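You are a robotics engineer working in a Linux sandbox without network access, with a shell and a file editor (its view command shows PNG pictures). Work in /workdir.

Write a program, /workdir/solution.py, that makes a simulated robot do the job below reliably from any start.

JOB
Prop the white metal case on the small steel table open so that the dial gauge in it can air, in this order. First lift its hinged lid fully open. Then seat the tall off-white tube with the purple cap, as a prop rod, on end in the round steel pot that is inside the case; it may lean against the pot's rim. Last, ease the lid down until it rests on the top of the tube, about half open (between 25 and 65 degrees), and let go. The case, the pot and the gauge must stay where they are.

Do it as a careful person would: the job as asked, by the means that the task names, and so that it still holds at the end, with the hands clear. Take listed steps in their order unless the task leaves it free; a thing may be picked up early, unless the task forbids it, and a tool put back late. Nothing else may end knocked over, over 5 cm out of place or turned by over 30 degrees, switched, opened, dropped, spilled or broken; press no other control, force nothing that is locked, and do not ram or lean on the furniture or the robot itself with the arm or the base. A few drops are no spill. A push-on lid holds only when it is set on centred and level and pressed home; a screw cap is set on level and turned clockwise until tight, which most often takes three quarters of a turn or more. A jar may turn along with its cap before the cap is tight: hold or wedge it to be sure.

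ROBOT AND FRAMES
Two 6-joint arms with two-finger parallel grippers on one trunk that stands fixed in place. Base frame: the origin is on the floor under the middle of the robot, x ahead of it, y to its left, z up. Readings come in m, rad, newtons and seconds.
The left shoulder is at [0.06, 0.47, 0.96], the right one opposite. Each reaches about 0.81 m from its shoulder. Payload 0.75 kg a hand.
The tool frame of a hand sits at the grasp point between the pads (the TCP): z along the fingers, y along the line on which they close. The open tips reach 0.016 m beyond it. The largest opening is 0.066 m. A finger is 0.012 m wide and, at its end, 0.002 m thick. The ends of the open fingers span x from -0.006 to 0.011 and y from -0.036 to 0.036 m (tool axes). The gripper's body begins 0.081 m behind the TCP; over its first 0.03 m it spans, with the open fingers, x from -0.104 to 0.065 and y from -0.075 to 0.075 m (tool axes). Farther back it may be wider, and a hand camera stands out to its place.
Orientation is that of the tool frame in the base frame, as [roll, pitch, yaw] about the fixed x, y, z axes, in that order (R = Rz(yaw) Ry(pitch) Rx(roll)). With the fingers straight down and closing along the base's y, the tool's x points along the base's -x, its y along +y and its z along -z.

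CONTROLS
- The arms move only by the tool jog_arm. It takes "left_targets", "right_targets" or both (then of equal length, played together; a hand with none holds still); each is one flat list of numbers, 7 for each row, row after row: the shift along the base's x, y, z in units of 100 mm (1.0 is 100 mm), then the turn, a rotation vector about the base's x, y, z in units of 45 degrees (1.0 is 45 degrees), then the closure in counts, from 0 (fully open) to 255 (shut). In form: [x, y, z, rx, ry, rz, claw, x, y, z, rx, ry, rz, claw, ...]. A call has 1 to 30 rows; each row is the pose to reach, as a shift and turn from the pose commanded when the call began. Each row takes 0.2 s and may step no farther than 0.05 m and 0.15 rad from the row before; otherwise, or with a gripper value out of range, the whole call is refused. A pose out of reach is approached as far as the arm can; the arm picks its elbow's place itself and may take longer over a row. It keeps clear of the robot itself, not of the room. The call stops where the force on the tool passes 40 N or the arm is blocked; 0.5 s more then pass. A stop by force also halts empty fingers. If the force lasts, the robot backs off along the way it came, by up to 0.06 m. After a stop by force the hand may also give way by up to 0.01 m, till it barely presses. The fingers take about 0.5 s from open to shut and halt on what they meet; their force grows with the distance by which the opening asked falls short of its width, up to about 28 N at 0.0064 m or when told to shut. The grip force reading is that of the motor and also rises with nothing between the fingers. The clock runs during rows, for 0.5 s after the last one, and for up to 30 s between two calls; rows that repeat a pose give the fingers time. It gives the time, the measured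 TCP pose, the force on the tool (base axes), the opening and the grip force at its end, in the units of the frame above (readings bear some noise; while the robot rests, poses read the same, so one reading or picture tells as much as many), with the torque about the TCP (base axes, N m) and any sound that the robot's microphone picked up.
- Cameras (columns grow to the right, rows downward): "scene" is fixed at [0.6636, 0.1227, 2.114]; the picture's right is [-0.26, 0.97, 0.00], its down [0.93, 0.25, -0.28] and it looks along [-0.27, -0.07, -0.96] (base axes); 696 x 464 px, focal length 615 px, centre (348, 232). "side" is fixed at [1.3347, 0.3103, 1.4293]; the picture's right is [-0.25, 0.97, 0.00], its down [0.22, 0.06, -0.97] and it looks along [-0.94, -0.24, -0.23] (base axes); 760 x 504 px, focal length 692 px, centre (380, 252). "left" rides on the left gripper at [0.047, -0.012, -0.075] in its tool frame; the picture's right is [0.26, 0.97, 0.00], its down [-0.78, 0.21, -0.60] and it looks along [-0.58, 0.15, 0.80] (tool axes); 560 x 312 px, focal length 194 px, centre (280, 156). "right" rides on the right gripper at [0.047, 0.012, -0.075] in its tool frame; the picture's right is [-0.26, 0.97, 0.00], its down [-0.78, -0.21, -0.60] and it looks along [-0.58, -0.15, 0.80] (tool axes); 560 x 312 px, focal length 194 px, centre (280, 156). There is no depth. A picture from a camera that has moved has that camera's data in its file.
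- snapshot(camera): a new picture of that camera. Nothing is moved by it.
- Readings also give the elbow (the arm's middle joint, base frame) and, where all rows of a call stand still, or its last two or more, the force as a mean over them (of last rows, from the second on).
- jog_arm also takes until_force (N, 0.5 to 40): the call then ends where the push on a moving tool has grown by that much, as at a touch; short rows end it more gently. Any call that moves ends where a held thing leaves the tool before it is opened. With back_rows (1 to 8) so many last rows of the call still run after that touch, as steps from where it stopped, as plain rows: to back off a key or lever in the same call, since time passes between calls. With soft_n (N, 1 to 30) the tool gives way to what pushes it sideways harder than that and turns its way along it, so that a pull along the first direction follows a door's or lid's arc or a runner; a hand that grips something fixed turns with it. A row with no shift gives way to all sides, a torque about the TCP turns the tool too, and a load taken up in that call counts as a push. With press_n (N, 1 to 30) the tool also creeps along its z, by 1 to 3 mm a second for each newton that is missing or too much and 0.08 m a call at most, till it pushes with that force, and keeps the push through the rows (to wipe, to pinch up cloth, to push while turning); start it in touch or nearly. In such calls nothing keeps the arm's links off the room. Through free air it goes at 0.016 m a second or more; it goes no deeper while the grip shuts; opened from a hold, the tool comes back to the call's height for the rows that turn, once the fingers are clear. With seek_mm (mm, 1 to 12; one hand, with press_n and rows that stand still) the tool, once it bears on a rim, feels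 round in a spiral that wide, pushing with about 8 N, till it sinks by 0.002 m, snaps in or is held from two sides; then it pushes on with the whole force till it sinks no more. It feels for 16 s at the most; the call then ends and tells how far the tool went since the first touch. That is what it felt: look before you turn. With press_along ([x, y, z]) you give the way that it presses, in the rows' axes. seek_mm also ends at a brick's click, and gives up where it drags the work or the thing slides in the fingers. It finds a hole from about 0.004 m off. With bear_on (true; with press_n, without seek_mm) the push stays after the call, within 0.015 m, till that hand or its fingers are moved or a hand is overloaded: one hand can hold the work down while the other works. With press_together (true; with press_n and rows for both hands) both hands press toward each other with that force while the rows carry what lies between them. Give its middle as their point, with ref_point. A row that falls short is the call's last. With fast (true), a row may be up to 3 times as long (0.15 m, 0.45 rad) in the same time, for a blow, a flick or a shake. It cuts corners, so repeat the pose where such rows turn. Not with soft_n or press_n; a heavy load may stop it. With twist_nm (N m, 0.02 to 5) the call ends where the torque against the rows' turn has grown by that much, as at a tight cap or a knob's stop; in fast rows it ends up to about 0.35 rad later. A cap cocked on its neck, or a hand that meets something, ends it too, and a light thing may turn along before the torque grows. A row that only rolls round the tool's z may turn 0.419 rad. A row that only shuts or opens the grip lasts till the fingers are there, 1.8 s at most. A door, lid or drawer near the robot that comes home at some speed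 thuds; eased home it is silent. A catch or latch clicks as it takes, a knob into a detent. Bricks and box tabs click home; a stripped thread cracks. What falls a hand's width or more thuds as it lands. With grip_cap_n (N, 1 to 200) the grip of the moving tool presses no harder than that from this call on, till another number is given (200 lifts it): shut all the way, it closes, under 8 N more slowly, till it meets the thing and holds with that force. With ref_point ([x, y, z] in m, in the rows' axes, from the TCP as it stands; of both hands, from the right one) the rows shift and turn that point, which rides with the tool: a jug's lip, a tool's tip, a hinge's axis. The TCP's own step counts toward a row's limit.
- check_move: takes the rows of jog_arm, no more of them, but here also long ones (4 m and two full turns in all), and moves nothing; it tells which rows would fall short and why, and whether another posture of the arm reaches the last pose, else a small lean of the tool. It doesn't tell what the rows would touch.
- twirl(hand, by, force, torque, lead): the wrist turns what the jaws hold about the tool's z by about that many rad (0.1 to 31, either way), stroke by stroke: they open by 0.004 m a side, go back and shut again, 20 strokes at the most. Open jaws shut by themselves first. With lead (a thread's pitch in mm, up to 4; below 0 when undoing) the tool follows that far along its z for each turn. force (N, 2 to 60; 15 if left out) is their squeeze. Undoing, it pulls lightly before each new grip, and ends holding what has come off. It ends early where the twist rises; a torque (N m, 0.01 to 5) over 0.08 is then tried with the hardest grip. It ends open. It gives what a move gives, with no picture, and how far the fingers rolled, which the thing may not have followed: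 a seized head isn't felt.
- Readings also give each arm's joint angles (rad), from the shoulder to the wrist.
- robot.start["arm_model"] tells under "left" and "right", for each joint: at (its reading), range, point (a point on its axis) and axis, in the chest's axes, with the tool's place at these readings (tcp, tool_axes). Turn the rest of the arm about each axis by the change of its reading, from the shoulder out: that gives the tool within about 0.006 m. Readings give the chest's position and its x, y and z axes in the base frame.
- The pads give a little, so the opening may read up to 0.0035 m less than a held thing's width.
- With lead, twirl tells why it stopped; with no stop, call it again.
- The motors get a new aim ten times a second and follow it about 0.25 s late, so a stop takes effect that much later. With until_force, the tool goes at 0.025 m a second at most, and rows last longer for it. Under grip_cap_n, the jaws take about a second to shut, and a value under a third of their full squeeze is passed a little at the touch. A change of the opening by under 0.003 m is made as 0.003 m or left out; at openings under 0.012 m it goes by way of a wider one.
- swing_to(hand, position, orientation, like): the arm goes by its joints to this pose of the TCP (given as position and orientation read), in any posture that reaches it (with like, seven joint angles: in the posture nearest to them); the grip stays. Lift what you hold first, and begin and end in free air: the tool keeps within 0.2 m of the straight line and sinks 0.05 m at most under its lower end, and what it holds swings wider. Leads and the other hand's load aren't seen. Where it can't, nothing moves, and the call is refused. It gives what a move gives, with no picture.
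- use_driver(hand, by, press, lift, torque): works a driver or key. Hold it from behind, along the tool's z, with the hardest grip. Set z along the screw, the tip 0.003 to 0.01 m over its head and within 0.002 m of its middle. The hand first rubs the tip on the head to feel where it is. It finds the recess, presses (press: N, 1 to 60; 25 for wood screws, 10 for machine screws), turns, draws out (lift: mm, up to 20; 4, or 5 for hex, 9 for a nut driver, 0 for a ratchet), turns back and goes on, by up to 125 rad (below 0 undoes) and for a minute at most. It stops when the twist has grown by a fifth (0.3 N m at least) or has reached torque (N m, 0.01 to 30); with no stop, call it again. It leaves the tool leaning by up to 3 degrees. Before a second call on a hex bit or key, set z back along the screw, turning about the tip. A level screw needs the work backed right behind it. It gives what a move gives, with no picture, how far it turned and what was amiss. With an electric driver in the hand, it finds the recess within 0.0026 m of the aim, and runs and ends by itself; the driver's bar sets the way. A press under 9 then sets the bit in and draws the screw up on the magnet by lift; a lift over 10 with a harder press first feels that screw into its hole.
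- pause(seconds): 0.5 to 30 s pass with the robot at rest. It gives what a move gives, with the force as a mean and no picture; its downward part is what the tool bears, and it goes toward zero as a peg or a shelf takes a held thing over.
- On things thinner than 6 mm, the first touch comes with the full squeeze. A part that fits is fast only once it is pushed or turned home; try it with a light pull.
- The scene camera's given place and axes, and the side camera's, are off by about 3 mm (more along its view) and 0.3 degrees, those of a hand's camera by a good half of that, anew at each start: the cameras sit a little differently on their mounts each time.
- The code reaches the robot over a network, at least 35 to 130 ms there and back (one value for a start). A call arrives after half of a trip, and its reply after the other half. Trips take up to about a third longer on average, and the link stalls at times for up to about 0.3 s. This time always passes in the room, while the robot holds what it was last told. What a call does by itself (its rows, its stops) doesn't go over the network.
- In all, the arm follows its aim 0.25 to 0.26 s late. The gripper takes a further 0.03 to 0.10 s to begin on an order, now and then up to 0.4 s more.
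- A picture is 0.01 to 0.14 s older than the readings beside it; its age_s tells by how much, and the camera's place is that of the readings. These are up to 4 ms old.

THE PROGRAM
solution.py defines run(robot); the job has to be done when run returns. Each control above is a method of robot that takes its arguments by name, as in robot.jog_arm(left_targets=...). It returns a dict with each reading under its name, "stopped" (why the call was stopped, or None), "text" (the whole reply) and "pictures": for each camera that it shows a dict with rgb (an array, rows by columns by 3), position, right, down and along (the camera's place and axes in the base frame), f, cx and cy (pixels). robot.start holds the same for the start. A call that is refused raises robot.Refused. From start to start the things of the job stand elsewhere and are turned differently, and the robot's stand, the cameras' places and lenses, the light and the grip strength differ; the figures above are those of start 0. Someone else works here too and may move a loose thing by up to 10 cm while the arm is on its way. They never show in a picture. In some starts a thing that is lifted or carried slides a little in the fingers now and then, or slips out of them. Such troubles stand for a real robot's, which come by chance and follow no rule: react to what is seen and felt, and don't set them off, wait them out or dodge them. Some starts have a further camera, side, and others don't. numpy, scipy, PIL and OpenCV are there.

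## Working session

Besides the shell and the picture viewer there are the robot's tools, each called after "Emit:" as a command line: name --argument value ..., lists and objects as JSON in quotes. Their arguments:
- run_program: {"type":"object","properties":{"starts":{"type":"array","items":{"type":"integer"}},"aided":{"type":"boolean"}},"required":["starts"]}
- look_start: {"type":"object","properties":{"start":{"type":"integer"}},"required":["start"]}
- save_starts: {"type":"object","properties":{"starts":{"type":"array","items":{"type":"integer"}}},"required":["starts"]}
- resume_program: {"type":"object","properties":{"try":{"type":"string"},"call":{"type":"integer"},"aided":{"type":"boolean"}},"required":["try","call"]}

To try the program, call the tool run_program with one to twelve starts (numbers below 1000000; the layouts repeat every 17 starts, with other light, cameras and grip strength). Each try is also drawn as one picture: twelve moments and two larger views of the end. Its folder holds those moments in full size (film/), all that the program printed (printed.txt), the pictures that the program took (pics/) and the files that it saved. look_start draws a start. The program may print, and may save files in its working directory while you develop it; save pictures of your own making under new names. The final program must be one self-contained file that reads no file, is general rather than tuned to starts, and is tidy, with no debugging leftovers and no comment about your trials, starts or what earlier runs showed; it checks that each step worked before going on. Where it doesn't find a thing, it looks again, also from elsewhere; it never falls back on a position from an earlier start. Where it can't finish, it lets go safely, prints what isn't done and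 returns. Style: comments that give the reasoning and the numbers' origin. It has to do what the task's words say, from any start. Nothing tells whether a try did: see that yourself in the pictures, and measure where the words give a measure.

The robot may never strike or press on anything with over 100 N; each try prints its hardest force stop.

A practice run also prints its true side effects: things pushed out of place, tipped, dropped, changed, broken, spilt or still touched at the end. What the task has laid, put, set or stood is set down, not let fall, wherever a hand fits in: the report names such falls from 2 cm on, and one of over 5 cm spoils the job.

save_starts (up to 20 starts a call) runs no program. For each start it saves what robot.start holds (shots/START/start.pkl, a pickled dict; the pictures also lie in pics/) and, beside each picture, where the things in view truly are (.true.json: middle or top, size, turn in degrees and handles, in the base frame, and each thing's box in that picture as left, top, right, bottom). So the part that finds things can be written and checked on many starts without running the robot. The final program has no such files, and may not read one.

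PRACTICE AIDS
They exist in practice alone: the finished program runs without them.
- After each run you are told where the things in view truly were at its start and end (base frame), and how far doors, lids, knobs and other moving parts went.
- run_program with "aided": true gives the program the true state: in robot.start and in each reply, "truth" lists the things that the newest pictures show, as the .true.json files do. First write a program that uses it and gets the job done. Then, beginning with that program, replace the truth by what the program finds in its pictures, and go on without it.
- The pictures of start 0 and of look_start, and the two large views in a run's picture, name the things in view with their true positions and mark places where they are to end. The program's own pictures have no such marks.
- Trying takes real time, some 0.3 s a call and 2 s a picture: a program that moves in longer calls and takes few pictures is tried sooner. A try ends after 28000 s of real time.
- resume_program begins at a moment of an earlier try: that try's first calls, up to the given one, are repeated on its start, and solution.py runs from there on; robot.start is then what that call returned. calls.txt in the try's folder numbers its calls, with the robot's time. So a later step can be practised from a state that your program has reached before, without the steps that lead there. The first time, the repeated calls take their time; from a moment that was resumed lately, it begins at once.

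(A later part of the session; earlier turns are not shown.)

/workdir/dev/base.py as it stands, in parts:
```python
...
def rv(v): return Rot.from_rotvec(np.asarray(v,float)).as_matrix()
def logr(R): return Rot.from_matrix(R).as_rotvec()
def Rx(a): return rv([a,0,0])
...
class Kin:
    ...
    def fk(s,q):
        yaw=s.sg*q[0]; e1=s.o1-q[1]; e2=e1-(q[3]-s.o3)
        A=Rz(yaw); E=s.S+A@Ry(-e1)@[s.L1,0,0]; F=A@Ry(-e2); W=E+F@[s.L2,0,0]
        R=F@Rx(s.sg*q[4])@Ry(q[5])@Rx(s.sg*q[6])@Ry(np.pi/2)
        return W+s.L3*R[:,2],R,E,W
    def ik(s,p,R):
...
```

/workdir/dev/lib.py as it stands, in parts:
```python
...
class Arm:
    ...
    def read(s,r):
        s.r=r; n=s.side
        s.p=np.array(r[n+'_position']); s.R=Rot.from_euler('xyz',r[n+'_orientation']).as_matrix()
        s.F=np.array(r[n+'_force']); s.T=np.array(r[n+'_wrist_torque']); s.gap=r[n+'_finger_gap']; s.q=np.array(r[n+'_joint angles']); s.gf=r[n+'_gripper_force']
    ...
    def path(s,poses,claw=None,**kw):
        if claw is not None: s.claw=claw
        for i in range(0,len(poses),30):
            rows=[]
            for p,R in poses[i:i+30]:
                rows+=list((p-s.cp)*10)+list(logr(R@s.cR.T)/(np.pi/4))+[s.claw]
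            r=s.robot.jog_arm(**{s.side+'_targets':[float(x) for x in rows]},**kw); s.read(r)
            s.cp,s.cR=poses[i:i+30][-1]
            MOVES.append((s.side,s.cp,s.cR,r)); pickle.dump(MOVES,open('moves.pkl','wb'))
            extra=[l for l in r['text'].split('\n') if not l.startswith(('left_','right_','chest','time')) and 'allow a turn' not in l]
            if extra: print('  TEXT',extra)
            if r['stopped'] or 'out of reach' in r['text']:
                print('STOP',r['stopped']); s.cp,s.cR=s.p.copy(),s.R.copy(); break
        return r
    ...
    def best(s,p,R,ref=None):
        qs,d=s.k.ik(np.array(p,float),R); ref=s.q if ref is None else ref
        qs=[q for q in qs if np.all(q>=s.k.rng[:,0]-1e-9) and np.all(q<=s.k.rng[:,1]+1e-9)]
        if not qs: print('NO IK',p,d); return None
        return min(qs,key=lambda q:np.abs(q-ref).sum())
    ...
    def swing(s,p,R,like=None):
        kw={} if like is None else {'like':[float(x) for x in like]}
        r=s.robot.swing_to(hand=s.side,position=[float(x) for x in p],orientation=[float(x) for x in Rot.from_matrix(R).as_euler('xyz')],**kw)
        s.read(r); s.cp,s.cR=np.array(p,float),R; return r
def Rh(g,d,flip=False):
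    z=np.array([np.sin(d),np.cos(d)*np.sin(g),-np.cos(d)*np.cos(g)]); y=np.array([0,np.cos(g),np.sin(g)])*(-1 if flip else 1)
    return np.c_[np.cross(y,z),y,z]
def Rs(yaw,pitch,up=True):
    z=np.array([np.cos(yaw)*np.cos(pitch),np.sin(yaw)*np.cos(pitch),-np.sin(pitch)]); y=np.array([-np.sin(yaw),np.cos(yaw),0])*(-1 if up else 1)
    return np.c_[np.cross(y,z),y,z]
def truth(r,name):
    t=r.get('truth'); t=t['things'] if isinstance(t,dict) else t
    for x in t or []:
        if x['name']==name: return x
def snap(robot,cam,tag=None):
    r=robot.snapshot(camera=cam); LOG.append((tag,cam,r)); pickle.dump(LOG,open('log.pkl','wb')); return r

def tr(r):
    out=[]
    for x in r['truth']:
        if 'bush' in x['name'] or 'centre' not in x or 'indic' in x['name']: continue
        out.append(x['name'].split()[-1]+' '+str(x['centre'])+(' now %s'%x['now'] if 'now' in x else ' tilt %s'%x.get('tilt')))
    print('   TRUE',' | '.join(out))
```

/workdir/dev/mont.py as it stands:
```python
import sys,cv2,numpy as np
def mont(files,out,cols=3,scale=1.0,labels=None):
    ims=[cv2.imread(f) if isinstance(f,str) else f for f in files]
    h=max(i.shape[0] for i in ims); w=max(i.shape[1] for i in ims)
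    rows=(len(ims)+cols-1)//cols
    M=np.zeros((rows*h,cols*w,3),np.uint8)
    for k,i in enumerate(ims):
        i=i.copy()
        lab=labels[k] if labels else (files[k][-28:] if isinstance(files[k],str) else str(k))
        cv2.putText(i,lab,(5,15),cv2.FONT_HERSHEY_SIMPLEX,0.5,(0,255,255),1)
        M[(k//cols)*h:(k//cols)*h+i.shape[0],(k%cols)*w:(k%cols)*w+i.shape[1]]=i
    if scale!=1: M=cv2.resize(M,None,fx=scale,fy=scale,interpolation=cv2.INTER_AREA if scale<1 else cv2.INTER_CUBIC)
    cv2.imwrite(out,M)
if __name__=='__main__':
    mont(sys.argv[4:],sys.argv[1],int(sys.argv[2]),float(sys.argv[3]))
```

```bash
cd /workdir; cat > dev/jt.py <<'E'
import sys; sys.path.insert(0,'dev')
from base import *
np.set_printoptions(precision=1,suppress=True,linewidth=200)
d=sys.argv[1]; M=pickle.load(open(d+'/moves.pkl','rb'))
s=pickle.load(open('shots/%d/start.pkl'%(int(d.split('start')[1].strip('/').split('_')[0])%17),'rb'))
idx=[0,1,3,4,5,6]
def jac(k,q):
    p,R=k.fk(q)[:2]; J=[]
    for i in idx:
        dq=np.zeros(7); dq[i]=1e-5; p2,R2=k.fk(q+dq)[:2]; J.append(np.r_[p2-p,logr(R2@R.T)]/1e-5)
    return np.array(J).T
a,b=int(sys.argv[2]),int(sys.argv[3])
for n,(side,cp,cR,r) in list(enumerate(M))[a:b]:
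    k=Kin(s,side); q=np.array(r[side+'_joint angles']); qs,_=k.ik(cp,cR)
    if not qs: continue
    qc=min(qs,key=lambda x:np.abs(x-q).sum())
    tau=-jac(k,q).T@np.r_[r[side+'_force'],r[side+'_wrist_torque']]
    f=lambda v,w=6,p=1:' '.join('%*.*f'%(w,p,x) for x in v)
    print(n,side[0],'%5.1f'%r['time'],'qc',f(qc[idx][:3]*1000,5,0),'| qc-q',f((qc-q)[idx]*1000,4,0),'| tau',f(tau,5,1),'S' if r['stopped'] else '')
E
python3 dev/jt.py runs/004_start11 0 75
```

```text
0 l   2.2 qc   709  -248  1301 | qc-q   13   12  -20   -4   -3    3 | tau   0.0  -1.6  -5.0   0.3  -3.2  -0.0 
1 r   6.1 qc   920   383   540 | qc-q    2  -22   37   12  -32    4 | tau   0.8  -4.4  -6.8   0.3  -6.2   0.0 
2 r   7.2 qc   917   377   834 | qc-q   -8  -33   15   17  -14   -9 | tau   0.4   3.2   6.5   0.2   4.9   0.0 
3 r   8.2 qc   915   477   789 | qc-q   -8   -5   -5   18  -12  -10 | tau  -0.3  -4.1  -7.6  -0.1  -6.0   0.0 
4 r   9.6 qc   914   580   698 | qc-q   -9   -3  -12   18   -9  -11 | tau   0.5  -2.6  -6.9   0.1  -6.3  -0.0 
5 r  11.3 qc   914   580   698 | qc-q  -11   -6    0   18   -4   -1 | tau  -0.7   1.5   0.2  -0.2  -0.5   0.2 
6 r  12.2 qc   904   549   735 | qc-q  -16  -22   -0   20   -2    6 | tau  -1.0   5.8   8.1   0.0   5.6   0.3 
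7 r  12.9 qc   900   551   701 | qc-q  -18  -18  -29   17   18    6 | tau  -2.0  -6.5  -6.8  -0.3  -3.7   0.3 
8 r  13.8 qc   895   559   659 | qc-q  -14  -10  -15   18   -3    6 | tau  -0.9  -3.5  -5.8   0.1  -4.5   0.3 
9 r  14.6 qc   885   518   732 | qc-q  -23  -42   -8   20   -3   13 | tau  -1.7   2.8   7.5  -0.3   6.4   0.5 
10 r  15.3 qc   886   555   624 | qc-q  -13   -4  -37   12   14    8 | tau  -1.4  -6.9  -9.3  -0.2  -6.6   0.2 
11 r  16.1 qc   884   518   726 | qc-q  -18  -41    2   11   -4   12 | tau  -2.1   3.5   8.1  -0.5   6.7   0.4 
12 r  16.9 qc   880   514   702 | qc-q  -21  -39  -24    8   28   11 | tau  -2.2  -2.0   2.8  -0.4   4.3   0.3 
13 r  17.9 qc   873   501   700 | qc-q  -24  -49  -12   15    8   12 | tau  -2.2  -6.7  -3.8  -0.2  -0.5   0.4 
14 r  18.7 qc   872   510   670 | qc-q  -20  -40  -16   14   -1   14 | tau  -2.5  -6.2  -6.3  -0.4  -3.5   0.4 
15 r  19.5 qc   877   518   670 | qc-q  -15  -32  -12   12   -8   16 | tau  -1.1  -0.2   1.3  -0.3   1.4   0.3 
16 r  20.2 qc   882   522   682 | qc-q  -10  -28    0   11  -12   10 | tau   0.1   2.3   3.2  -0.0   2.2   0.2 
17 r  21.0 qc   889   512   724 | qc-q  -10  -38    8   11   -5    9 | tau  -0.3   3.1   7.4  -0.1   6.2   0.3 
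18 r  21.9 qc   888   495   749 | qc-q  -11  -44   12   13    0   11 | tau  -0.4  -5.6  -8.1  -0.1  -5.6   0.0 S
19 r  22.7 qc   897   497   816 | qc-q   -7  -39   27    2  -11   12 | tau  -0.3   2.8   8.0  -0.1   6.5   0.2 
20 r  23.5 qc   897   509   757 | qc-q   -5  -25  -11   -6   15   15 | tau  -0.8  -6.4  -5.0  -0.1  -1.9   0.2 
21 r  24.3 qc   889   499   752 | qc-q  -10  -33   -7    2    3   16 | tau  -2.2  -7.1  -5.7  -0.2  -2.2   0.3 
22 r  25.0 qc   885   507   715 | qc-q   -9  -25   -9    4   -3   13 | tau  -1.8  -6.9  -6.9  -0.1  -3.6   0.3 
23 r  25.8 qc   889   511   721 | qc-q   -3  -21    2    2  -14   10 | tau  -0.7  -6.9  -8.6  -0.1  -5.6   0.2 
24 r  26.6 qc   894   511   741 | qc-q    0  -21   17   -0  -16    8 | tau   0.1   3.0   5.3   0.0   4.0   0.1 
25 r  27.7 qc   897   497   786 | qc-q   -2  -34   25   -2   -3   10 | tau  -0.3  -4.4  -5.3   0.0  -3.3   0.1 S
26 r  29.2 qc   897   497   816 | qc-q   -7  -32   25    1  -12   10 | tau  -0.3  -2.3  -3.5  -0.1  -2.4   0.0 S
27 r  30.0 qc   901   508   802 | qc-q   -8  -21  -15   -1   20   13 | tau  -0.9  -1.9   2.5  -0.3   3.5   0.2 
28 r  30.8 qc   902   543   699 | qc-q    0   14  -36   -2   10    6 | tau  -0.1  -6.7 -10.0  -0.0  -7.1   0.1 
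29 r  31.7 qc   880   480   812 | qc-q  -14  -26  -10    4   -1    6 | tau  -1.1   1.6   6.4  -0.3   5.4   0.1 
30 r  32.5 qc   880   509   718 | qc-q   -3    6  -32   -3    9    0 | tau  -1.0  -6.4  -9.7  -0.2  -6.8   0.0 
31 r  33.2 qc   855   425   872 | qc-q  -28  -78  125   72 -137  -19 | tau  -0.1  -4.1  -5.6   0.1  -3.6   0.1 S
32 r  34.0 qc   861   403   936 | qc-q  -10  -28   18    2    3    6 | tau  -0.8   1.5   7.3  -0.4   5.8   0.1 
33 r  34.7 qc   852   394   923 | qc-q  -15  -25   -6   -1   19    3 | tau  -2.0  -3.0   1.2  -0.4   2.5   0.2 
34 r  35.5 qc   841   392   902 | qc-q  -18  -27  -16   -6   11    8 | tau  -3.1  -5.5  -4.3  -0.3  -1.5   0.2 
35 r  36.4 qc   828   394   874 | qc-q  -15  -23  -14    3   -0    2 | tau  -2.3  -6.3  -7.5  -0.0  -4.1   0.1 
36 r  37.2 qc   817   354   932 | qc-q  -12  -39    5    4   -4    3 | tau  -0.1   0.2   5.6  -0.1   4.8   0.2 
37 r  38.0 qc   810   318   973 | qc-q   -7  -43    4    7    2    3 | tau   0.2  -0.6   5.8  -0.1   5.2   0.3 
38 r  38.7 qc   800   277  1028 | qc-q   -3  -49   14   14   -8    7 | tau   0.7  -1.9   5.2   0.0   5.0   0.4 
39 r  39.5 qc   788   238  1082 | qc-q   -1  -50   14   22   -8    3 | tau   1.9  -2.8   4.6   0.4   4.6   0.4 
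40 r  40.2 qc   775   200  1134 | qc-q    5  -55   13   16   -9   15 | tau   2.4  -3.4   4.3   0.7   4.7   0.5 
41 r  41.0 qc   771   185  1148 | qc-q    1  -61   15   27   -9    9 | tau   2.0  -4.5   3.8   0.5   4.8   0.4 
42 r  41.8 qc   771   181  1143 | qc-q    3  -62    9   24   -5   12 | tau   2.4  -5.9   2.9   0.6   5.0   0.4 
43 r  42.6 qc   754   155  1172 | qc-q   -2  -65    4   26   -3    9 | tau   1.4  -5.2   3.5   0.5   4.6   0.6 
44 r  43.4 qc   734   135  1194 | qc-q   -6  -69    4   22   -6   18 | tau   2.1  -6.3   3.5   0.7   5.1   0.6 
45 r  44.1 qc   714   118  1209 | qc-q   -9  -83   13   21   -8   13 | tau   1.1  -6.8   3.9   0.3   5.7   0.6 
46 r  45.0 qc   698    91  1238 | qc-q  -18  -99   23   37  -15   30 | tau  -1.4  -2.9  -6.6   0.6  -3.9   0.3 S
47 r  45.8 qc   700   128  1340 | qc-q  -14  -31   33   26   -9  -14 | tau  -0.0   0.5   4.9  -0.2   2.6   0.5 
48 r  46.5 qc   687   111  1341 | qc-q  -23  -41   22    7   17   -5 | tau  -1.3  -1.6   4.6  -0.5   3.6   0.5 
49 r  47.3 qc   671    92  1354 | qc-q  -25  -46   28   26    6  -13 | tau  -0.5  -2.5   4.0  -0.2   3.6   0.5 
50 r  48.1 qc   652    70  1377 | qc-q  -25  -50   24   33    2   -8 | tau  -0.1  -2.9   3.4   0.0   3.1   0.7 
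51 r  49.0 qc   632    47  1401 | qc-q  -21  -56   24   38   -3   -6 | tau  -0.0  -4.7   1.7   0.4   2.8   0.8 
52 r  49.8 qc   630    32  1411 | qc-q  -16  -62   20   36   -5    7 | tau   0.7  -5.7   2.1   0.6   3.1   1.0 
53 r  50.6 qc   609     4  1447 | qc-q  -14  -71   21   38   -5    9 | tau   0.9  -7.0   1.4   0.7   3.0   1.0 
54 r  51.4 qc   588   -23  1483 | qc-q  -16  -70   22   46   -5   -3 | tau   1.5  -6.9   1.3   0.7   3.0   0.9 
55 r  52.1 qc   563   -48  1532 | qc-q  -16  -67   19   49   -1   -6 | tau   1.5  -7.3   0.8   0.7   2.6   0.8 
56 r  52.9 qc   534   -66  1580 | qc-q  -21  -69   23   49    4  -13 | tau   1.1  -7.9   0.3   0.7   2.4   0.9 
57 r  53.9 qc   508   -84  1624 | qc-q  -23  -61   15   50   12  -10 | tau   0.9  -7.7  -0.1   0.8   2.1   0.9 
58 r  54.7 qc   481   -98  1677 | qc-q  -22  -58   19   50   10   -8 | tau   0.9  -6.6   0.7   0.7   2.4   0.9 
59 r  55.5 qc   455  -105  1724 | qc-q  -27  -44   10   37   18    7 | tau  -0.0  -6.4   0.5   0.6   2.0   0.9 
60 r  56.3 qc   428  -103  1764 | qc-q  -26  -35   12   26   18    9 | tau   0.0  -4.5   0.9   0.5   1.6   0.9 
61 r  57.1 qc   407  -100  1809 | qc-q  -29  -21   15   20   23    1 | tau  -0.5  -3.1   2.3  -0.1   1.5   0.7 
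62 r  57.9 qc   402   -88  1828 | qc-q  -22   -9   18   18   15  -10 | tau  -0.7  -0.8   1.5   0.0   0.5   0.5 
63 r  59.6 qc   402   -88  1828 | qc-q  -13   -9   16    2   24  -29 | tau   1.4  -1.0   2.3  -0.6   1.1   0.1 
64 l  61.4 qc   784   331   653 | qc-q    7   41  -70   -2   30    2 | tau   0.1  -3.2  -6.2   0.2  -4.9  -0.0 
```

```bash
cd /workdir; cat > dev/t2.py <<'E'
import sys; sys.path.insert(0,'dev')
from base import *
np.set_printoptions(precision=1,suppress=True,linewidth=200)
d='runs/004_start11'; M=pickle.load(open(d+'/moves.pkl','rb'))
s=pickle.load(open('shots/11/start.pkl','rb'))
for n,(side,cp,cR,r) in list(enumerate(M))[::6]+[(64,M[-1])]:
    k=Kin(s,side); q=np.array(r[side+'_joint angles']); p,R,E,W=k.fk(q)
    print(n,side,(p-r[side+'_position'])*1000,logr(R@Rot.from_euler('xyz',r[side+'_orientation']).as_matrix().T)*1000,(E-r[side+'_elbow'])*1000)
for i in range(5):
    s=pickle.load(open(f'shots/{i}/start.pkl','rb')); k=Kin(s,'right'); print('%.5f '*5%(k.L1,k.L2,k.L3,k.o1,k.o3))
print([r['text'] for *_,r in M if r['stopped']][0][-700:])
L=pickle.load(open(d+'/log.pkl','rb'))
from mont import mont
ims=[r['pictures'][c]['rgb'][:,:,::-1].copy() for t,c,r in L if c=='left']
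mont([ims[i] for i in (1,3,4,6,7,8)],'dev/m1.png',3,1.0)
E
python3 dev/t2.py
```

```text
0 left [ 0.1  0.  -0.2] [ 1.4  0.9 -1.4] [ 0.  -0.5  0.3]
6 right [ 0.1  0.1 -1. ] [-2.5  1.9  1.6] [-0.2 -0.3  0.4]
12 right [0.1 0.3 0.1] [ 0.1 -0.7  1.5] [0.3 0.3 0.2]
18 right [ 0.1 -0.   0.2] [ 0.2 -1.  -0.2] [-0.1 -0.5  0. ]
24 right [-0.1  0.   0.6] [-1.  -0.   0.8] [-0.4 -0.4  0.5]
30 right [ 0.7 -0.3  0. ] [-0.2  0.5  0.7] [0.1 0.1 0.1]
36 right [-0.2  0.3  0.7] [1.3 0.2 2.4] [0.1 0.2 0.3]
42 right [ 0.5 -0.2  0.4] [-0.9 -0.5 -0.6] [0.7 0.3 0.2]
48 right [-0.   0.3 -0.5] [-0.3  1.7  1.4] [ 0.3  0.2 -0.3]
54 right [-0.4  0.2  0.7] [-0.9 -2.   2.5] [-0.4 -0.2  0. ]
60 right [0.2 0.1 0.5] [ 0.9 -1.   0.7] [0.2 0.  0.3]
64 left [-0.1 -0.3 -0.1] [ 0.9 -0.6 -2.7] [-0.1 -0.2  0.6]
0.30582 0.30007 0.19981 1.37504 0.19588 
0.30584 0.30004 0.19980 1.37484 0.19613 
0.30585 0.30001 0.19981 1.37494 0.19605 
0.30587 0.30001 0.19970 1.37492 0.19590 
0.30584 0.30001 0.19970 1.37501 0.19582 
1.265]
right_position: [0.4485, 0.0275, 1.1306]
right_orientation: [2.435, 0.335, 2.878]
right_force: [-16.6, -20.4, -16.7]
right_wrist_torque: [0.41, -0.27, 0.06]
right_finger_gap: 0.007
right_gripper_force: 32.3
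right_joint angles: [0.899, 0.539, 0.0, 0.737, 0.031, 1.096, 1.035]
right_elbow: [0.1879, -0.3089, 1.187]
right joints allow a turn about the tool's z of: [1.92, -4.014]
chest position: [0.0002, 0.0001, 0.9601]
chest axes: [[1.0, 0.0, -0.0001], [0.0, 1.0, -0.0001], [0.0001, 0.0001, 1.0]]
stops so far: 1, the hardest at 40 N
stopped in row 1 (right hand): the force on the tool passed its limit at 40 N (the readings are from after the stop); the commanded pose is now the measured one
```

View /workdir/dev/m1.png

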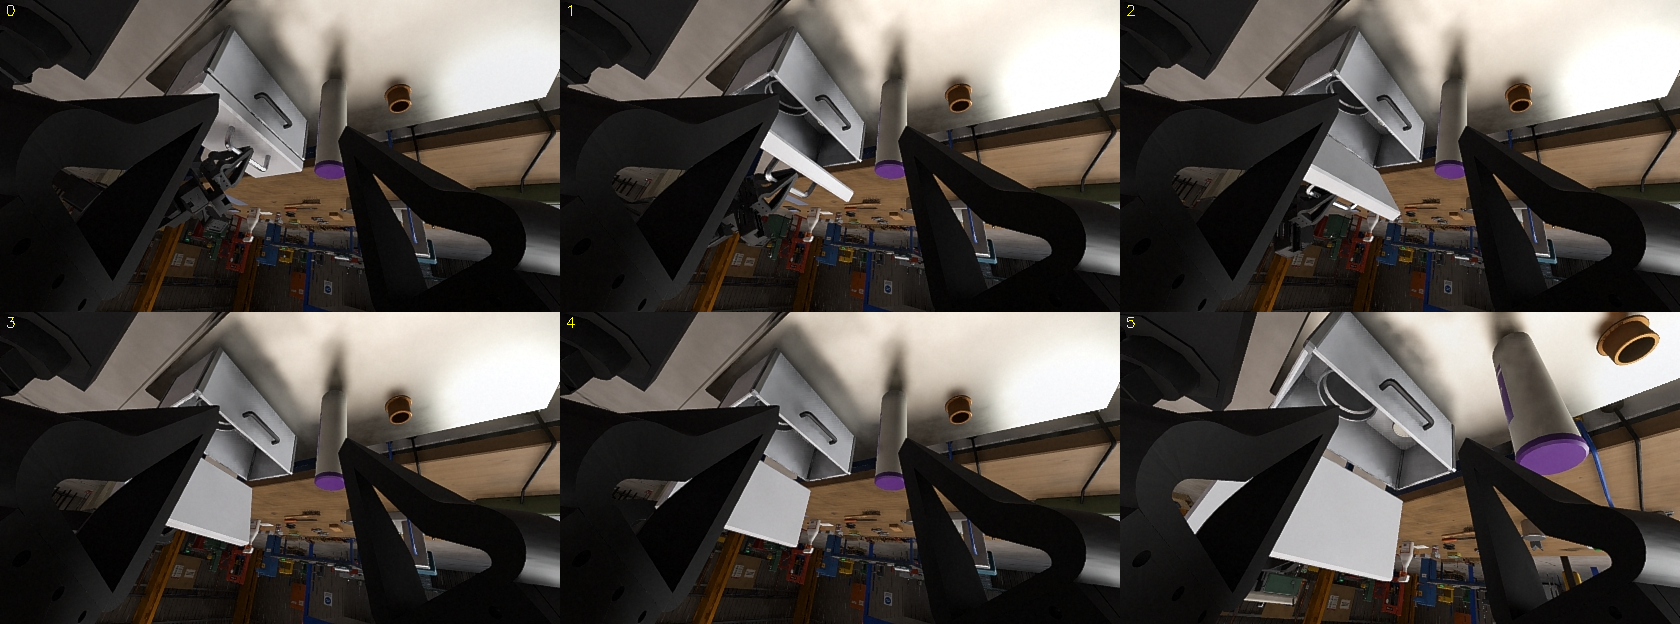

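```bash
cd /workdir; python3 - <<'E'
s=open('dev/lib.py').read()
s=s.replace("and 'allow a turn' not in l]","and 'allow a turn' not in l and 'stops so far' not in l]")
open('dev/lib.py','w').write(s)
E
cat > dev/e4.py <<'E'
def run(robot):
    L=Arm(robot,'left'); R=Arm(robot,'right'); idx=[0,1,3,4,5,6]
    for A,p,G in ((R,[0.42,-0.1,1.2],Rh(50*D,25*D)),(L,[0.45,0.2,1.25],Rs(-70*D,15*D,True))):
        q0=A.best(p,G); print(q0)
        A.swing(p,G,q0); print(A.side,'after swing',((q0-A.q)[idx]*1000).round(), A.r['time'])
        for o in [0,0,10,20,30,40,50,60,55,50,45,40,35,30,25,20,15,10,5,0,-5,-10,-5,0,5,10,15,20,25,30,35,40]:
            q=q0.copy(); q[idx]+=o/1000
            A.path([A.k.fk(q)[:2]]); print('%4d'%o,' '.join('%4.0f'%x for x in (A.q-q0)[idx]*1000),'  lag',' '.join('%4.0f'%x for x in (q-A.q)[idx]*1000),A.F)
        A.read(robot.pause(seconds=5)); print('pause',' '.join('%4.0f'%x for x in (A.q-q0)[idx]*1000))
        snap(robot,A.side)
E
cat dev/base.py dev/lib.py dev/e4.py > solution.py
```

```text
(no output)
```

Emit:
run_program --starts '[11]' --aided true

```text
start 11: the program ran to its end; ended at 65 s after 70 calls; force stops 0; side effects: none; picture: runs/005_start11/film.png
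truly, at the start (base frame, m): gauge case lid middle [0.46, -0.014, 1.063], turned to -0.0 degrees (shut 0.0, open 100.0); grease cartridge middle [0.526, 0.171, 1.025], turned 19.0 degrees; bronze bush middle [0.6, 0.285, 0.94], turned 90.0 degrees
truly, at the end (base frame, m): gauge case lid middle [0.46, -0.014, 1.063], turned to -0.0 degrees (shut 0.0, open 100.0); grease cartridge middle [0.526, 0.171, 1.025], turned 19.0 degrees; gauge case middle [0.46, -0.002, 0.982], turned -180.0 degrees; oil pot middle [0.39, 0.005, 0.966], turned 90.0 degrees; bronze bush middle [0.6, 0.285, 0.94], turned 90.0 degrees
truly, parts that move: gauge case lid turns from 0 (shut) to 100 (open) degrees: -0 at the start, -0 to -0 on the way, -0 at the end
.5  5.9]
  30   28   30   31   20   26   29   lag    2   -0   -1   10    4    1 [-0.3 -0.7  4.8]
  40   35   39   45   38   38   29   lag    5    1   -5    2    2   11 [-0.7  0.3  4.8]
  50   47   47   52   41   47   45   lag    3    3   -2    9    3    5 [0.3 0.2 4.7]
  60   58   58   66   55   54   52   lag    2    2   -6    5    6    8 [-0.9  0.1  4.3]
  55   58   60   66   52   54   56   lag   -3   -5  -11    3    1   -1 [-3.1  0.4 -0.2]
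  50   52   60   66   50   54   54   lag   -2  -10  -16   -0   -4   -4 [-9.1  3.3 -6.4]
  45   49   60   55   39   49   50   lag   -4  -15  -10    6   -4   -5 [-8.   2.8 -7.3]
  40   44   60   53   38   43   36   lag   -4  -20  -13    2   -3    4 [-3.9  2.4 -7.2]
  35   38   60   50   33   40   33   lag   -3  -25  -15    2   -5    2 [-3.6  1.1 -7.7]
  30   33   58   45   27   29   29   lag   -3  -28  -15    3    1    1 [ 0.3  0.1 -5. ]
  25   28   58   32   19   29   28   lag   -3  -33   -7    6   -4   -3 [-0.9 -0.5 -7.8]
  20   21   58   27   13   28   24   lag   -1  -38   -7    7   -8   -4 [ 3.3 -1.3 -4.6]
  15   16   47   25   13   15   14   lag   -1  -32  -10    2    0    1 [ 9.6 -1.2 -0.3]
  10    9   46   24    6   14   10   lag    1  -36  -14    4   -4    0 [ 3.1 -1.4 -7.2]
   5    4   40   18    5   12    5   lag    1  -35  -13   -0   -7    0 [ 2.7 -1.2 -6.6]
   0   -0   37   11   -4   12    1   lag    0  -37  -11    4  -12   -1 [ 3.  -0.4 -7.4]
  -5   -2   28    8   -9   -2   -2   lag   -3  -33  -13    4   -3   -3 [ 5.3 -1.3 -3.9]
 -10  -10   26    3   -9   -4  -11   lag    0  -36  -13   -1   -6    1 [ 2.4 -1.6 -6.6]
  -5   -7   25    1  -13   -4   -4   lag    2  -30   -6    8   -1   -1 [ 8.9 -1.  -0.8]
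   0   -2   25    1  -11   -2    5   lag    2  -25   -1   11    2   -5 [ 6.2 -1.5 -0.8]
   5   -0   25    8   -1    5    5   lag    5  -20   -3    6    0    0 [ 5.8 -0.7  1.1]
  10    7   25   10    3    8    8   lag    3  -15   -0    7    2    2 [ 7.8 -0.8  6. ]
  15   16   25   17    6   10   14   lag   -1  -10   -2    9    5    1 [ 2.2 -1.6  2.8]
  20   21   25   22   12   14   21   lag   -1   -5   -2    8    6   -1 [ 2.1 -1.3  6.1]
  25   26   25   29   20   17   21   lag   -1   -0   -4    5    8    4 [0.8 0.3 4.5]
  30   28   28   29   20   26   33   lag    2    2    1   10    4   -3 [-2.2  0.7  3.1]
  35   30   35   34   27   38   31   lag    5   -0    1    8   -3    4 [-2.   0.7  2.2]
  40   37   42   34   27   40   40   lag    3   -2    6   13    0    0 [1.1 0.9 6. ]
pause   38   42   41   29   40   40
```

```bash
cd /workdir; d=$(ls -d runs/* | tail -1); head -52 $d/printed.txt | cut -c1-100 
```

```text
[0.6984 0.0189 0.     1.3593 0.3468 0.8707 0.8071]
right after swing [  2.  -4. -13.   7. -12.   2.] 2.0
   0   -2    4   13   -5    7   -2   lag    2   -4  -13    5   -7    2 [-9.6 -8.9 -7. ]
   0   -2    5   11   -5    7   -2   lag    2   -5  -11    5   -7    2 [-8.7 -8.2 -7. ]
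  10    7   11   15   11    7    3   lag    3   -1   -5   -1    3    7 [2.5 1.4 6.7]
  20   18   23   20   16   21   20   lag    2   -3    0    4   -1    0 [3.4 2.  7.2]
  30   26   32   29   27   24   29   lag    4   -2    1    3    6    1 [1.6 1.2 6.1]
  40   39   42   42   35   38   41   lag    1   -2   -2    5    2   -1 [-0.5  0.4  3.5]
  50   51   53   51   42   45   50   lag   -1   -3   -1    8    5    0 [1.6 0.7 6.3]
  60   59   61   62   53   54   59   lag    1   -1   -2    7    6    1 [3.1 1.  7. ]
  55   59   61   65   54   54   57   lag   -4   -6  -10    1    1   -2 [-3.2 -1.9  1.6]
  50   56   61   65   46   54   53   lag   -6  -11  -15    4   -4   -3 [-8.1 -7.1 -6.2]
  45   52   61   60   37   49   53   lag   -7  -16  -15    8   -4   -8 [-6.7 -5.8 -6.6]
  40   44   61   56   40   42   43   lag   -4  -21  -16   -0   -2   -3 [-1.8 -0.5 -4. ]
  35   40   61   53   32   38   39   lag   -5  -26  -18    3   -3   -4 [-3.  -2.9 -8.4]
  30   35   61   44   28   35   39   lag   -5  -31  -14    2   -5   -9 [-2.4 -1.9 -7.9]
  25   28   61   37   25   31   27   lag   -3  -36  -12   -0   -6   -2 [ 0.4  0.1 -5.7]
  20   23   60   32   18   26   22   lag   -3  -40  -12    2   -6   -2 [ 3.7  2.5 -5. ]
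  15   19   56   22   13   23   19   lag   -4  -41   -7    2   -8   -4 [ 1.   2.3 -7.4]
  10   14   51   20    7   19   13   lag   -4  -41  -10    3   -9   -3 [ 0.4  0.4 -8.7]
   5   11   42   18   -1   10   12   lag   -6  -37  -13    6   -5   -7 [ 2.3  3.  -4.2]
   0    2   35   18   -1    5    5   lag   -2  -35  -18    1   -5   -5 [ 0.   1.8 -6.5]
  -5   -5   28   15   -3    2   -4   lag    0  -33  -20   -2   -7   -1 [-0.3  0.4 -7.1]
 -10  -12   26    6   -5   -2  -16   lag    2  -36  -16   -5   -8    6 [ 0.7  0.1 -7.4]
  -5  -10   25    4   -7   -4  -11   lag    5  -30   -9    2   -1    6 [9.5 7.5 4.5]
   0   -5   25    4    0    3   -6   lag    5  -25   -4   -0   -3    6 [5.4 3.2 2.4]
   5    2   25    6    4    5   -1   lag    3  -20   -1    1   -0    6 [8.7 7.2 6.3]
  10    7   25   11    9    5    6   lag    3  -15   -1    1    5    4 [5.8 4.5 6. ]
  15   12   25   16   14   14    8   lag    3  -10   -1    1    1    7 [4.4 2.6 5.4]
  20   19   25   20   18   17   19   lag    1   -5    0    2    3    1 [1.5 1.5 4.4]
  25   25   28   23   21   24   24   lag    0   -3    2    4    1    1 [2.4 1.  6.3]
  30   30   33   29   25   26   27   lag    0   -3    1    5    4    3 [1.7 2.2 6.7]
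  35   32   40   30   35   33   31   lag    3   -5    5   -0    2    4 [1.3 1.6 6.4]
  40   37   42   39   40   37   31   lag    3   -2    1   -0    3    9 [1.5 1.8 5.3]
pause   37   47   41   40   42   36
[ 0.2671 -0.0704  0.      1.5138  1.1768  1.023   1.8942]
left after swing [  3.  -0. -13.  11.  -7.  -1.] 34.5
   0   -3    0   11   -9    7    1   lag    3   -0  -11    9   -7   -1 [-12.9   3.9  -6.8]
   0   -3    0   11   -9    7    1   lag    3   -0  -11    9   -7   -1 [-11.4   5.   -6.9]
  10    9    9   13    6    7    1   lag    1    1   -3    4    3    9 [0.  0.4 6.3]
  20   19   18   22   12   17   14   lag    1    2   -2    8    3    6 [ 1.4 -0.5  5.9]
  30   28   30   31   20   26   29   lag    2   -0   -1   10    4    1 [-0.3 -0.7  4.8]
  40   35   39   45   38   38   29   lag    5    1   -5    2    2   11 [-0.7  0.3  4.8]
  50   47   47   52   41   47   45   lag    3    3   -2    9    3    5 [0.3 0.2 4.7]
  60   58   58   66   55   54   52   lag    2    2   -6    5    6    8 [-0.9  0.1  4.3]
  55   58   60   66   52   54   56   lag   -3   -5  -11    3    1   -1 [-3.1  0.4 -0.2]
  50   52   60   66   50   54   54   lag   -2  -10  -16   -0   -4   -4 [-9.1  3.3 -6.4]
  45   49   60   55   39   49   50   lag   -4  -15  -10    6   -4   -5 [-8.   2.8 -7.3]
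  40   44   60   53   38   43   36   lag   -4  -20  -13    2   -3    4 [-3.9  2.4 -7.2]
  35   38   60   50   33   40   33   lag   -3  -25  -15    2   -5    2 [-3.6  1.1 -7.7]
  30   33   58   45   27   29   29   lag   -3  -28  -15    3    1    1 [ 0.3  0.1 -5. ]
  25   28   58   32   19   29   28   lag   -3  -33   -7    6   -4   -3 [-0.9 -0.5 -7.8]
```

```bash
cd /workdir; cat > dev/lib2.py <<'E'
CENTRE=np.array([0,-19,0,-7,2,-1,0])/1000; BAND=np.array([2,16,0,6,2,4,3])/1000
class Arm2(Arm):
    def __init__(s,robot,side):
        super().__init__(robot,side); s.aim=s.q.copy(); s.dir=np.zeros(7); s.bias=CENTRE.copy()
    def joints(s,qs,claw=None,**kw):
        poses=[]
        for q in qs:
            d=q-s.aim; s.dir=np.where(np.abs(d)>0.002,np.sign(d),s.dir); s.aim=np.where(np.abs(d)>0.002,q,s.aim)
            p,R=s.k.fk(q+s.bias+s.dir*BAND)[:2]
            a,A=poses[-1] if poses else (s.cp,s.cR); w=logr(R@A.T)
            n=int(max(1,np.ceil(np.linalg.norm(p-a)/0.045),np.ceil(np.linalg.norm(w)/0.14)))
            poses+=[(a+(p-a)*k/n,rv(w*k/n)@A) for k in range(1,n+1)]
        r=s.path(poses,claw,**kw); s.goal=qs[-1]; return r
    def line(s,p,R,step=0.02,**kw):
        p0,R0=s.k.fk(s.aim)[:2]; w=logr(R@R0.T); n=int(max(1,np.ceil(np.linalg.norm(p-p0)/step),np.ceil(np.linalg.norm(w)/0.1)))
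        qs=[]; q=s.aim
        for k in range(1,n+1): q=s.best(p0+(p-p0)*k/n,rv(w*k/n)@R0,q); qs.append(q)
        return s.joints(qs,**kw)
    def free(s,p,R,ref=None,**kw):
        q=s.best(p,R,ref); n=int(np.ceil(np.abs(q-s.aim).max()/0.07))+1
        return s.joints([s.aim+(q-s.aim)*k/n for k in range(1,n+1)],**kw)
    def learn(s,g=0.7):
        s.bias+=g*(s.goal-s.q)
    def grip(s,c,**kw): s.path([(s.cp,s.cR)]*3,c,**kw)
    def sh(s,tag):
        print(tag,s.side[0],'err',((s.p-s.k.fk(s.goal)[0])*1000).round(),'dq',((s.q-s.goal)*1000).round(),'bias',(s.bias*1000).round(),'F',s.F,'gap',s.gap)
E
cat > dev/e5.py <<'E'
def run(robot):
    L=Arm2(robot,'left'); R=Arm2(robot,'right')
    lid=truth(robot.start,'gauge case lid'); h=np.array(lid['handles'][0])+[-0.01,0,0]; piv=np.array(lid['pivot']); piv[0]=h[0]
    tube=np.array(truth(robot.start,'grease cartridge')['centre'])
    G=Rh(38*D,25*D); c=np.array(lid['centre'])
    R.free(h-0.10*G[:,2]+[0,0,0.02],G); R.sh('pre'); snap(robot,'right')
    R.line(h-0.04*G[:,2],G); R.sh('pre'); R.learn(); snap(robot,'right')
    R.line(h+0.004*G[:,2],G,claw=60,step=0.01); R.sh('at'); snap(robot,'right')
    R.grip(255); tr(snap(robot,'right')); R.sh('shut')
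    h0=R.p.copy(); piv=piv+(h0-h)-0.004*G[:,2]; G=R.R.copy(); R.aim=R.q.copy()
    def arc(a,b,stp=5):
        T=np.linspace(a,b,int(np.ceil(abs(b-a)/stp))+1)
        for t0,t1 in zip(T,T[1:]):
            R.joints([R.best(piv+Rx(t*D)@(h0-piv),Rx(t*D*0.65)@G,R.aim) for t in np.linspace(t0,t1,4)[1:]])
            if t1<21 or t1==b: R.sh('  a %.1f'%t1)
            R.learn(0.6)
        tr(snap(robot,'scene'))
    arc(0,10,2.5); arc(10,30)
    R.grip(170); robot.pause(seconds=3); print('loose'); tr(snap(robot,'scene')); R.grip(255)
    arc(30,55)
    R.grip(170); robot.pause(seconds=3); print('loose'); tr(snap(robot,'scene')); R.grip(255)
    arc(55,80); arc(80,100); arc(100,104)
    snap(robot,'side')
    T=Rs(-70*D,20*D,True); g=tube+[0,0,0.055]
    L.free(g-0.10*T[:,2]+[0,0,0.12],T,ref=np.array([0,0,0,1.5,1.2,0.8,1.8])); L.sh('pre'); snap(robot,'left')
    L.line(g-0.08*T[:,2]+[0,0,0.02],T); L.learn(); snap(robot,'left')
    L.line(g-0.045*T[:,2],T); L.learn(); snap(robot,'left')
    L.line(g+0.005*T[:,2],T,step=0.01); L.sh('at'); tr(snap(robot,'left'))
    L.grip(255); L.sh('shut'); tr(snap(robot,'left'))
    L.line(g+[0,0,0.15],T); L.sh('up'); L.learn(); r=snap(robot,'left'); tr(r)
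    r=snap(robot,'scene'); pot=np.array(truth(r,'oil pot').get('top',truth(r,'oil pot').get('centre'))); pot[2]=0.932
    T=Rs(-80*D,20*D,True)
    L.line(pot+[0,0.004,0.30],T); L.sh('over'); L.learn(); r=snap(robot,'left'); tr(r)
    L.line(pot+[0,0.004,0.25],T); L.learn(); r=snap(robot,'left'); tr(r)
    t=truth(r,'grease cartridge'); e=np.array(t['centre'])-pot-[0,0.004,0]; e[2]=0; pot-=e
    for z in (0.25,0.21,0.18,0.17,0.165,0.16,0.155,0.15):
        L.line(pot+[0,0.004,z],T,step=0.01); L.sh('z %.3f'%z)
        if z in(0.21,0.17,0.15): tr(snap(robot,'left'))
    L.grip(0); tr(snap(robot,'left'))
    L.line(L.p-0.06*T[:,2]+[0,0,0.02],T,step=0.01); tr(snap(robot,'left'))
    L.line(L.p-0.08*T[:,2]+[0,0,0.04],T); tr(snap(robot,'left'))
    a=104
    for b in (80,65,60,55,50,45):
        arc(a,b); a=b; snap(robot,'left')
    R.grip(120); robot.pause(seconds=3); tr(snap(robot,'left'))
    R.line(R.p-0.06*R.R[:,2],R.R); robot.pause(seconds=20); tr(snap(robot,'scene')); snap(robot,'side')
E
cat dev/base.py dev/lib.py dev/lib2.py dev/e5.py > solution.py
```

```text
(no output)
```

Emit:
run_program --starts '[11]' --aided true

```text
start 11: the program ran to its end; ended at 125 s after 111 calls; force stops 0; side effects: none; picture: runs/006_start11/film.png
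truly, at the start (base frame, m): gauge case lid middle [0.46, -0.014, 1.063], turned to -0.0 degrees (shut 0.0, open 100.0); grease cartridge middle [0.526, 0.171, 1.025], turned 19.0 degrees; bronze bush middle [0.6, 0.285, 0.94], turned 90.0 degrees
truly, at the end (base frame, m): gauge case lid middle [0.489, -0.049, 1.063], turned to -0.0 degrees (shut 0.0, open 100.0); grease cartridge middle [0.393, 0.08, 1.024], turned 10.0 degrees; gauge case middle [0.488, -0.037, 0.982], turned -172.0 degrees; oil pot middle [0.417, -0.037, 0.966], turned 98.0 degrees
truly, parts that move: gauge case lid turns from 0 (shut) to 100 (open) degrees: -0 at the start, -0 to 49.5 on the way, -0 at the end
0 | cartridge [0.393, 0.08, 1.024] tilt 31 | pot [0.417, -0.037, 0.966] tilt 0 | case [0.488, -0.037, 0.982] tilt 0
   TRUE lid [0.489, -0.049, 1.063] now -0.0 | cartridge [0.393, 0.08, 1.024] tilt 31 | case [0.488, -0.037, 0.982] tilt 0 | pot [0.417, -0.037, 0.966] tilt 0
   TRUE lid [0.489, -0.049, 1.063] now -0.0 | cartridge [0.393, 0.08, 1.024] tilt 31 | case [0.488, -0.037, 0.982] tilt 0 | pot [0.417, -0.037, 0.966] tilt 0
  a 80.0 r err [ 0. -0. -2.] dq [ -1.   3.   0.  -1. -11.  -2.   8.] bias [-7. -5.  0. -6. -0. 22. -9.] F [-11.5  -9.2  -6.2] gap 0.0
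   TRUE lid [0.489, -0.049, 1.063] now -0.0 | cartridge [0.393, 0.08, 1.024] tilt 31 | case [0.488, -0.037, 0.982] tilt 0 | pot [0.417, -0.037, 0.966] tilt 0
  a 65.0 r err [-1.  1. -2.] dq [-0.  3.  0. -1. -9.  7.  6.] bias [ -6.  -8.   0.  -7.  12.  19. -17.] F [-12.7 -11.1  -5.9] gap 0.0
   TRUE lid [0.489, -0.049, 1.063] now -0.0 | cartridge [0.393, 0.08, 1.024] tilt 31 | case [0.488, -0.037, 0.982] tilt 0 | pot [0.417, -0.037, 0.966] tilt 0
  a 60.0 r err [ 0. -0. -1.] dq [-0.  1.  0.  1. -9. -1.  8.] bias [ -6. -10.   0.  -6.  17.  15. -21.] F [-12.8 -10.1  -6.7] gap 0.0
   TRUE lid [0.489, -0.049, 1.063] now -0.0 | cartridge [0.393, 0.08, 1.024] tilt 31 | case [0.488, -0.037, 0.982] tilt 0 | pot [0.417, -0.037, 0.966] tilt 0
  a 55.0 r err [-1. -1. -2.] dq [-1. -1.  0.  2. -0.  7. -4.] bias [ -5. -10.   0.  -7.  22.  15. -26.] F [-13.3 -10.6  -8. ] gap 0.0
   TRUE lid [0.489, -0.049, 1.063] now -0.0 | cartridge [0.393, 0.08, 1.024] tilt 31 | case [0.488, -0.037, 0.982] tilt 0 | pot [0.417, -0.037, 0.966] tilt 0
  a 50.0 r err [-1.  0. -1.] dq [ 0.  2.  0. -5. -9. 14.  8.] bias [ -5.  -9.   0.  -8.  23.  11. -23.] F [-10.   -9.8  -6. ] gap 0.0
   TRUE lid [0.489, -0.049, 1.063] now -0.0 | cartridge [0.393, 0.08, 1.024] tilt 31 | case [0.488, -0.037, 0.982] tilt 0 | pot [0.417, -0.037, 0.966] tilt 0
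  a 45.0 r err [-1.  1. -1.] dq [ 2.  0.  0.  1. -7.  1.  8.] bias [ -5. -11.   0.  -5.  28.   3. -28.] F [-14.1 -13.   -9.8] gap 0.0
   TRUE lid [0.489, -0.049, 1.063] now -0.0 | cartridge [0.393, 0.08, 1.024] tilt 31 | case [0.488, -0.037, 0.982] tilt 0 | pot [0.417, -0.037, 0.966] tilt 0
   TRUE lid [0.489, -0.049, 1.063] now -0.0 | cartridge [0.393, 0.08, 1.024] tilt 31 | case [0.488, -0.037, 0.982] tilt 0 | pot [0.417, -0.037, 0.966] tilt 0
   TRUE lid [0.489, -0.049, 1.063] now -0.0 | cartridge [0.393, 0.08, 1.024] tilt 31 | case [0.488, -0.037, 0.982] tilt 0 | pot [0.417, -0.037, 0.966] tilt 0
```

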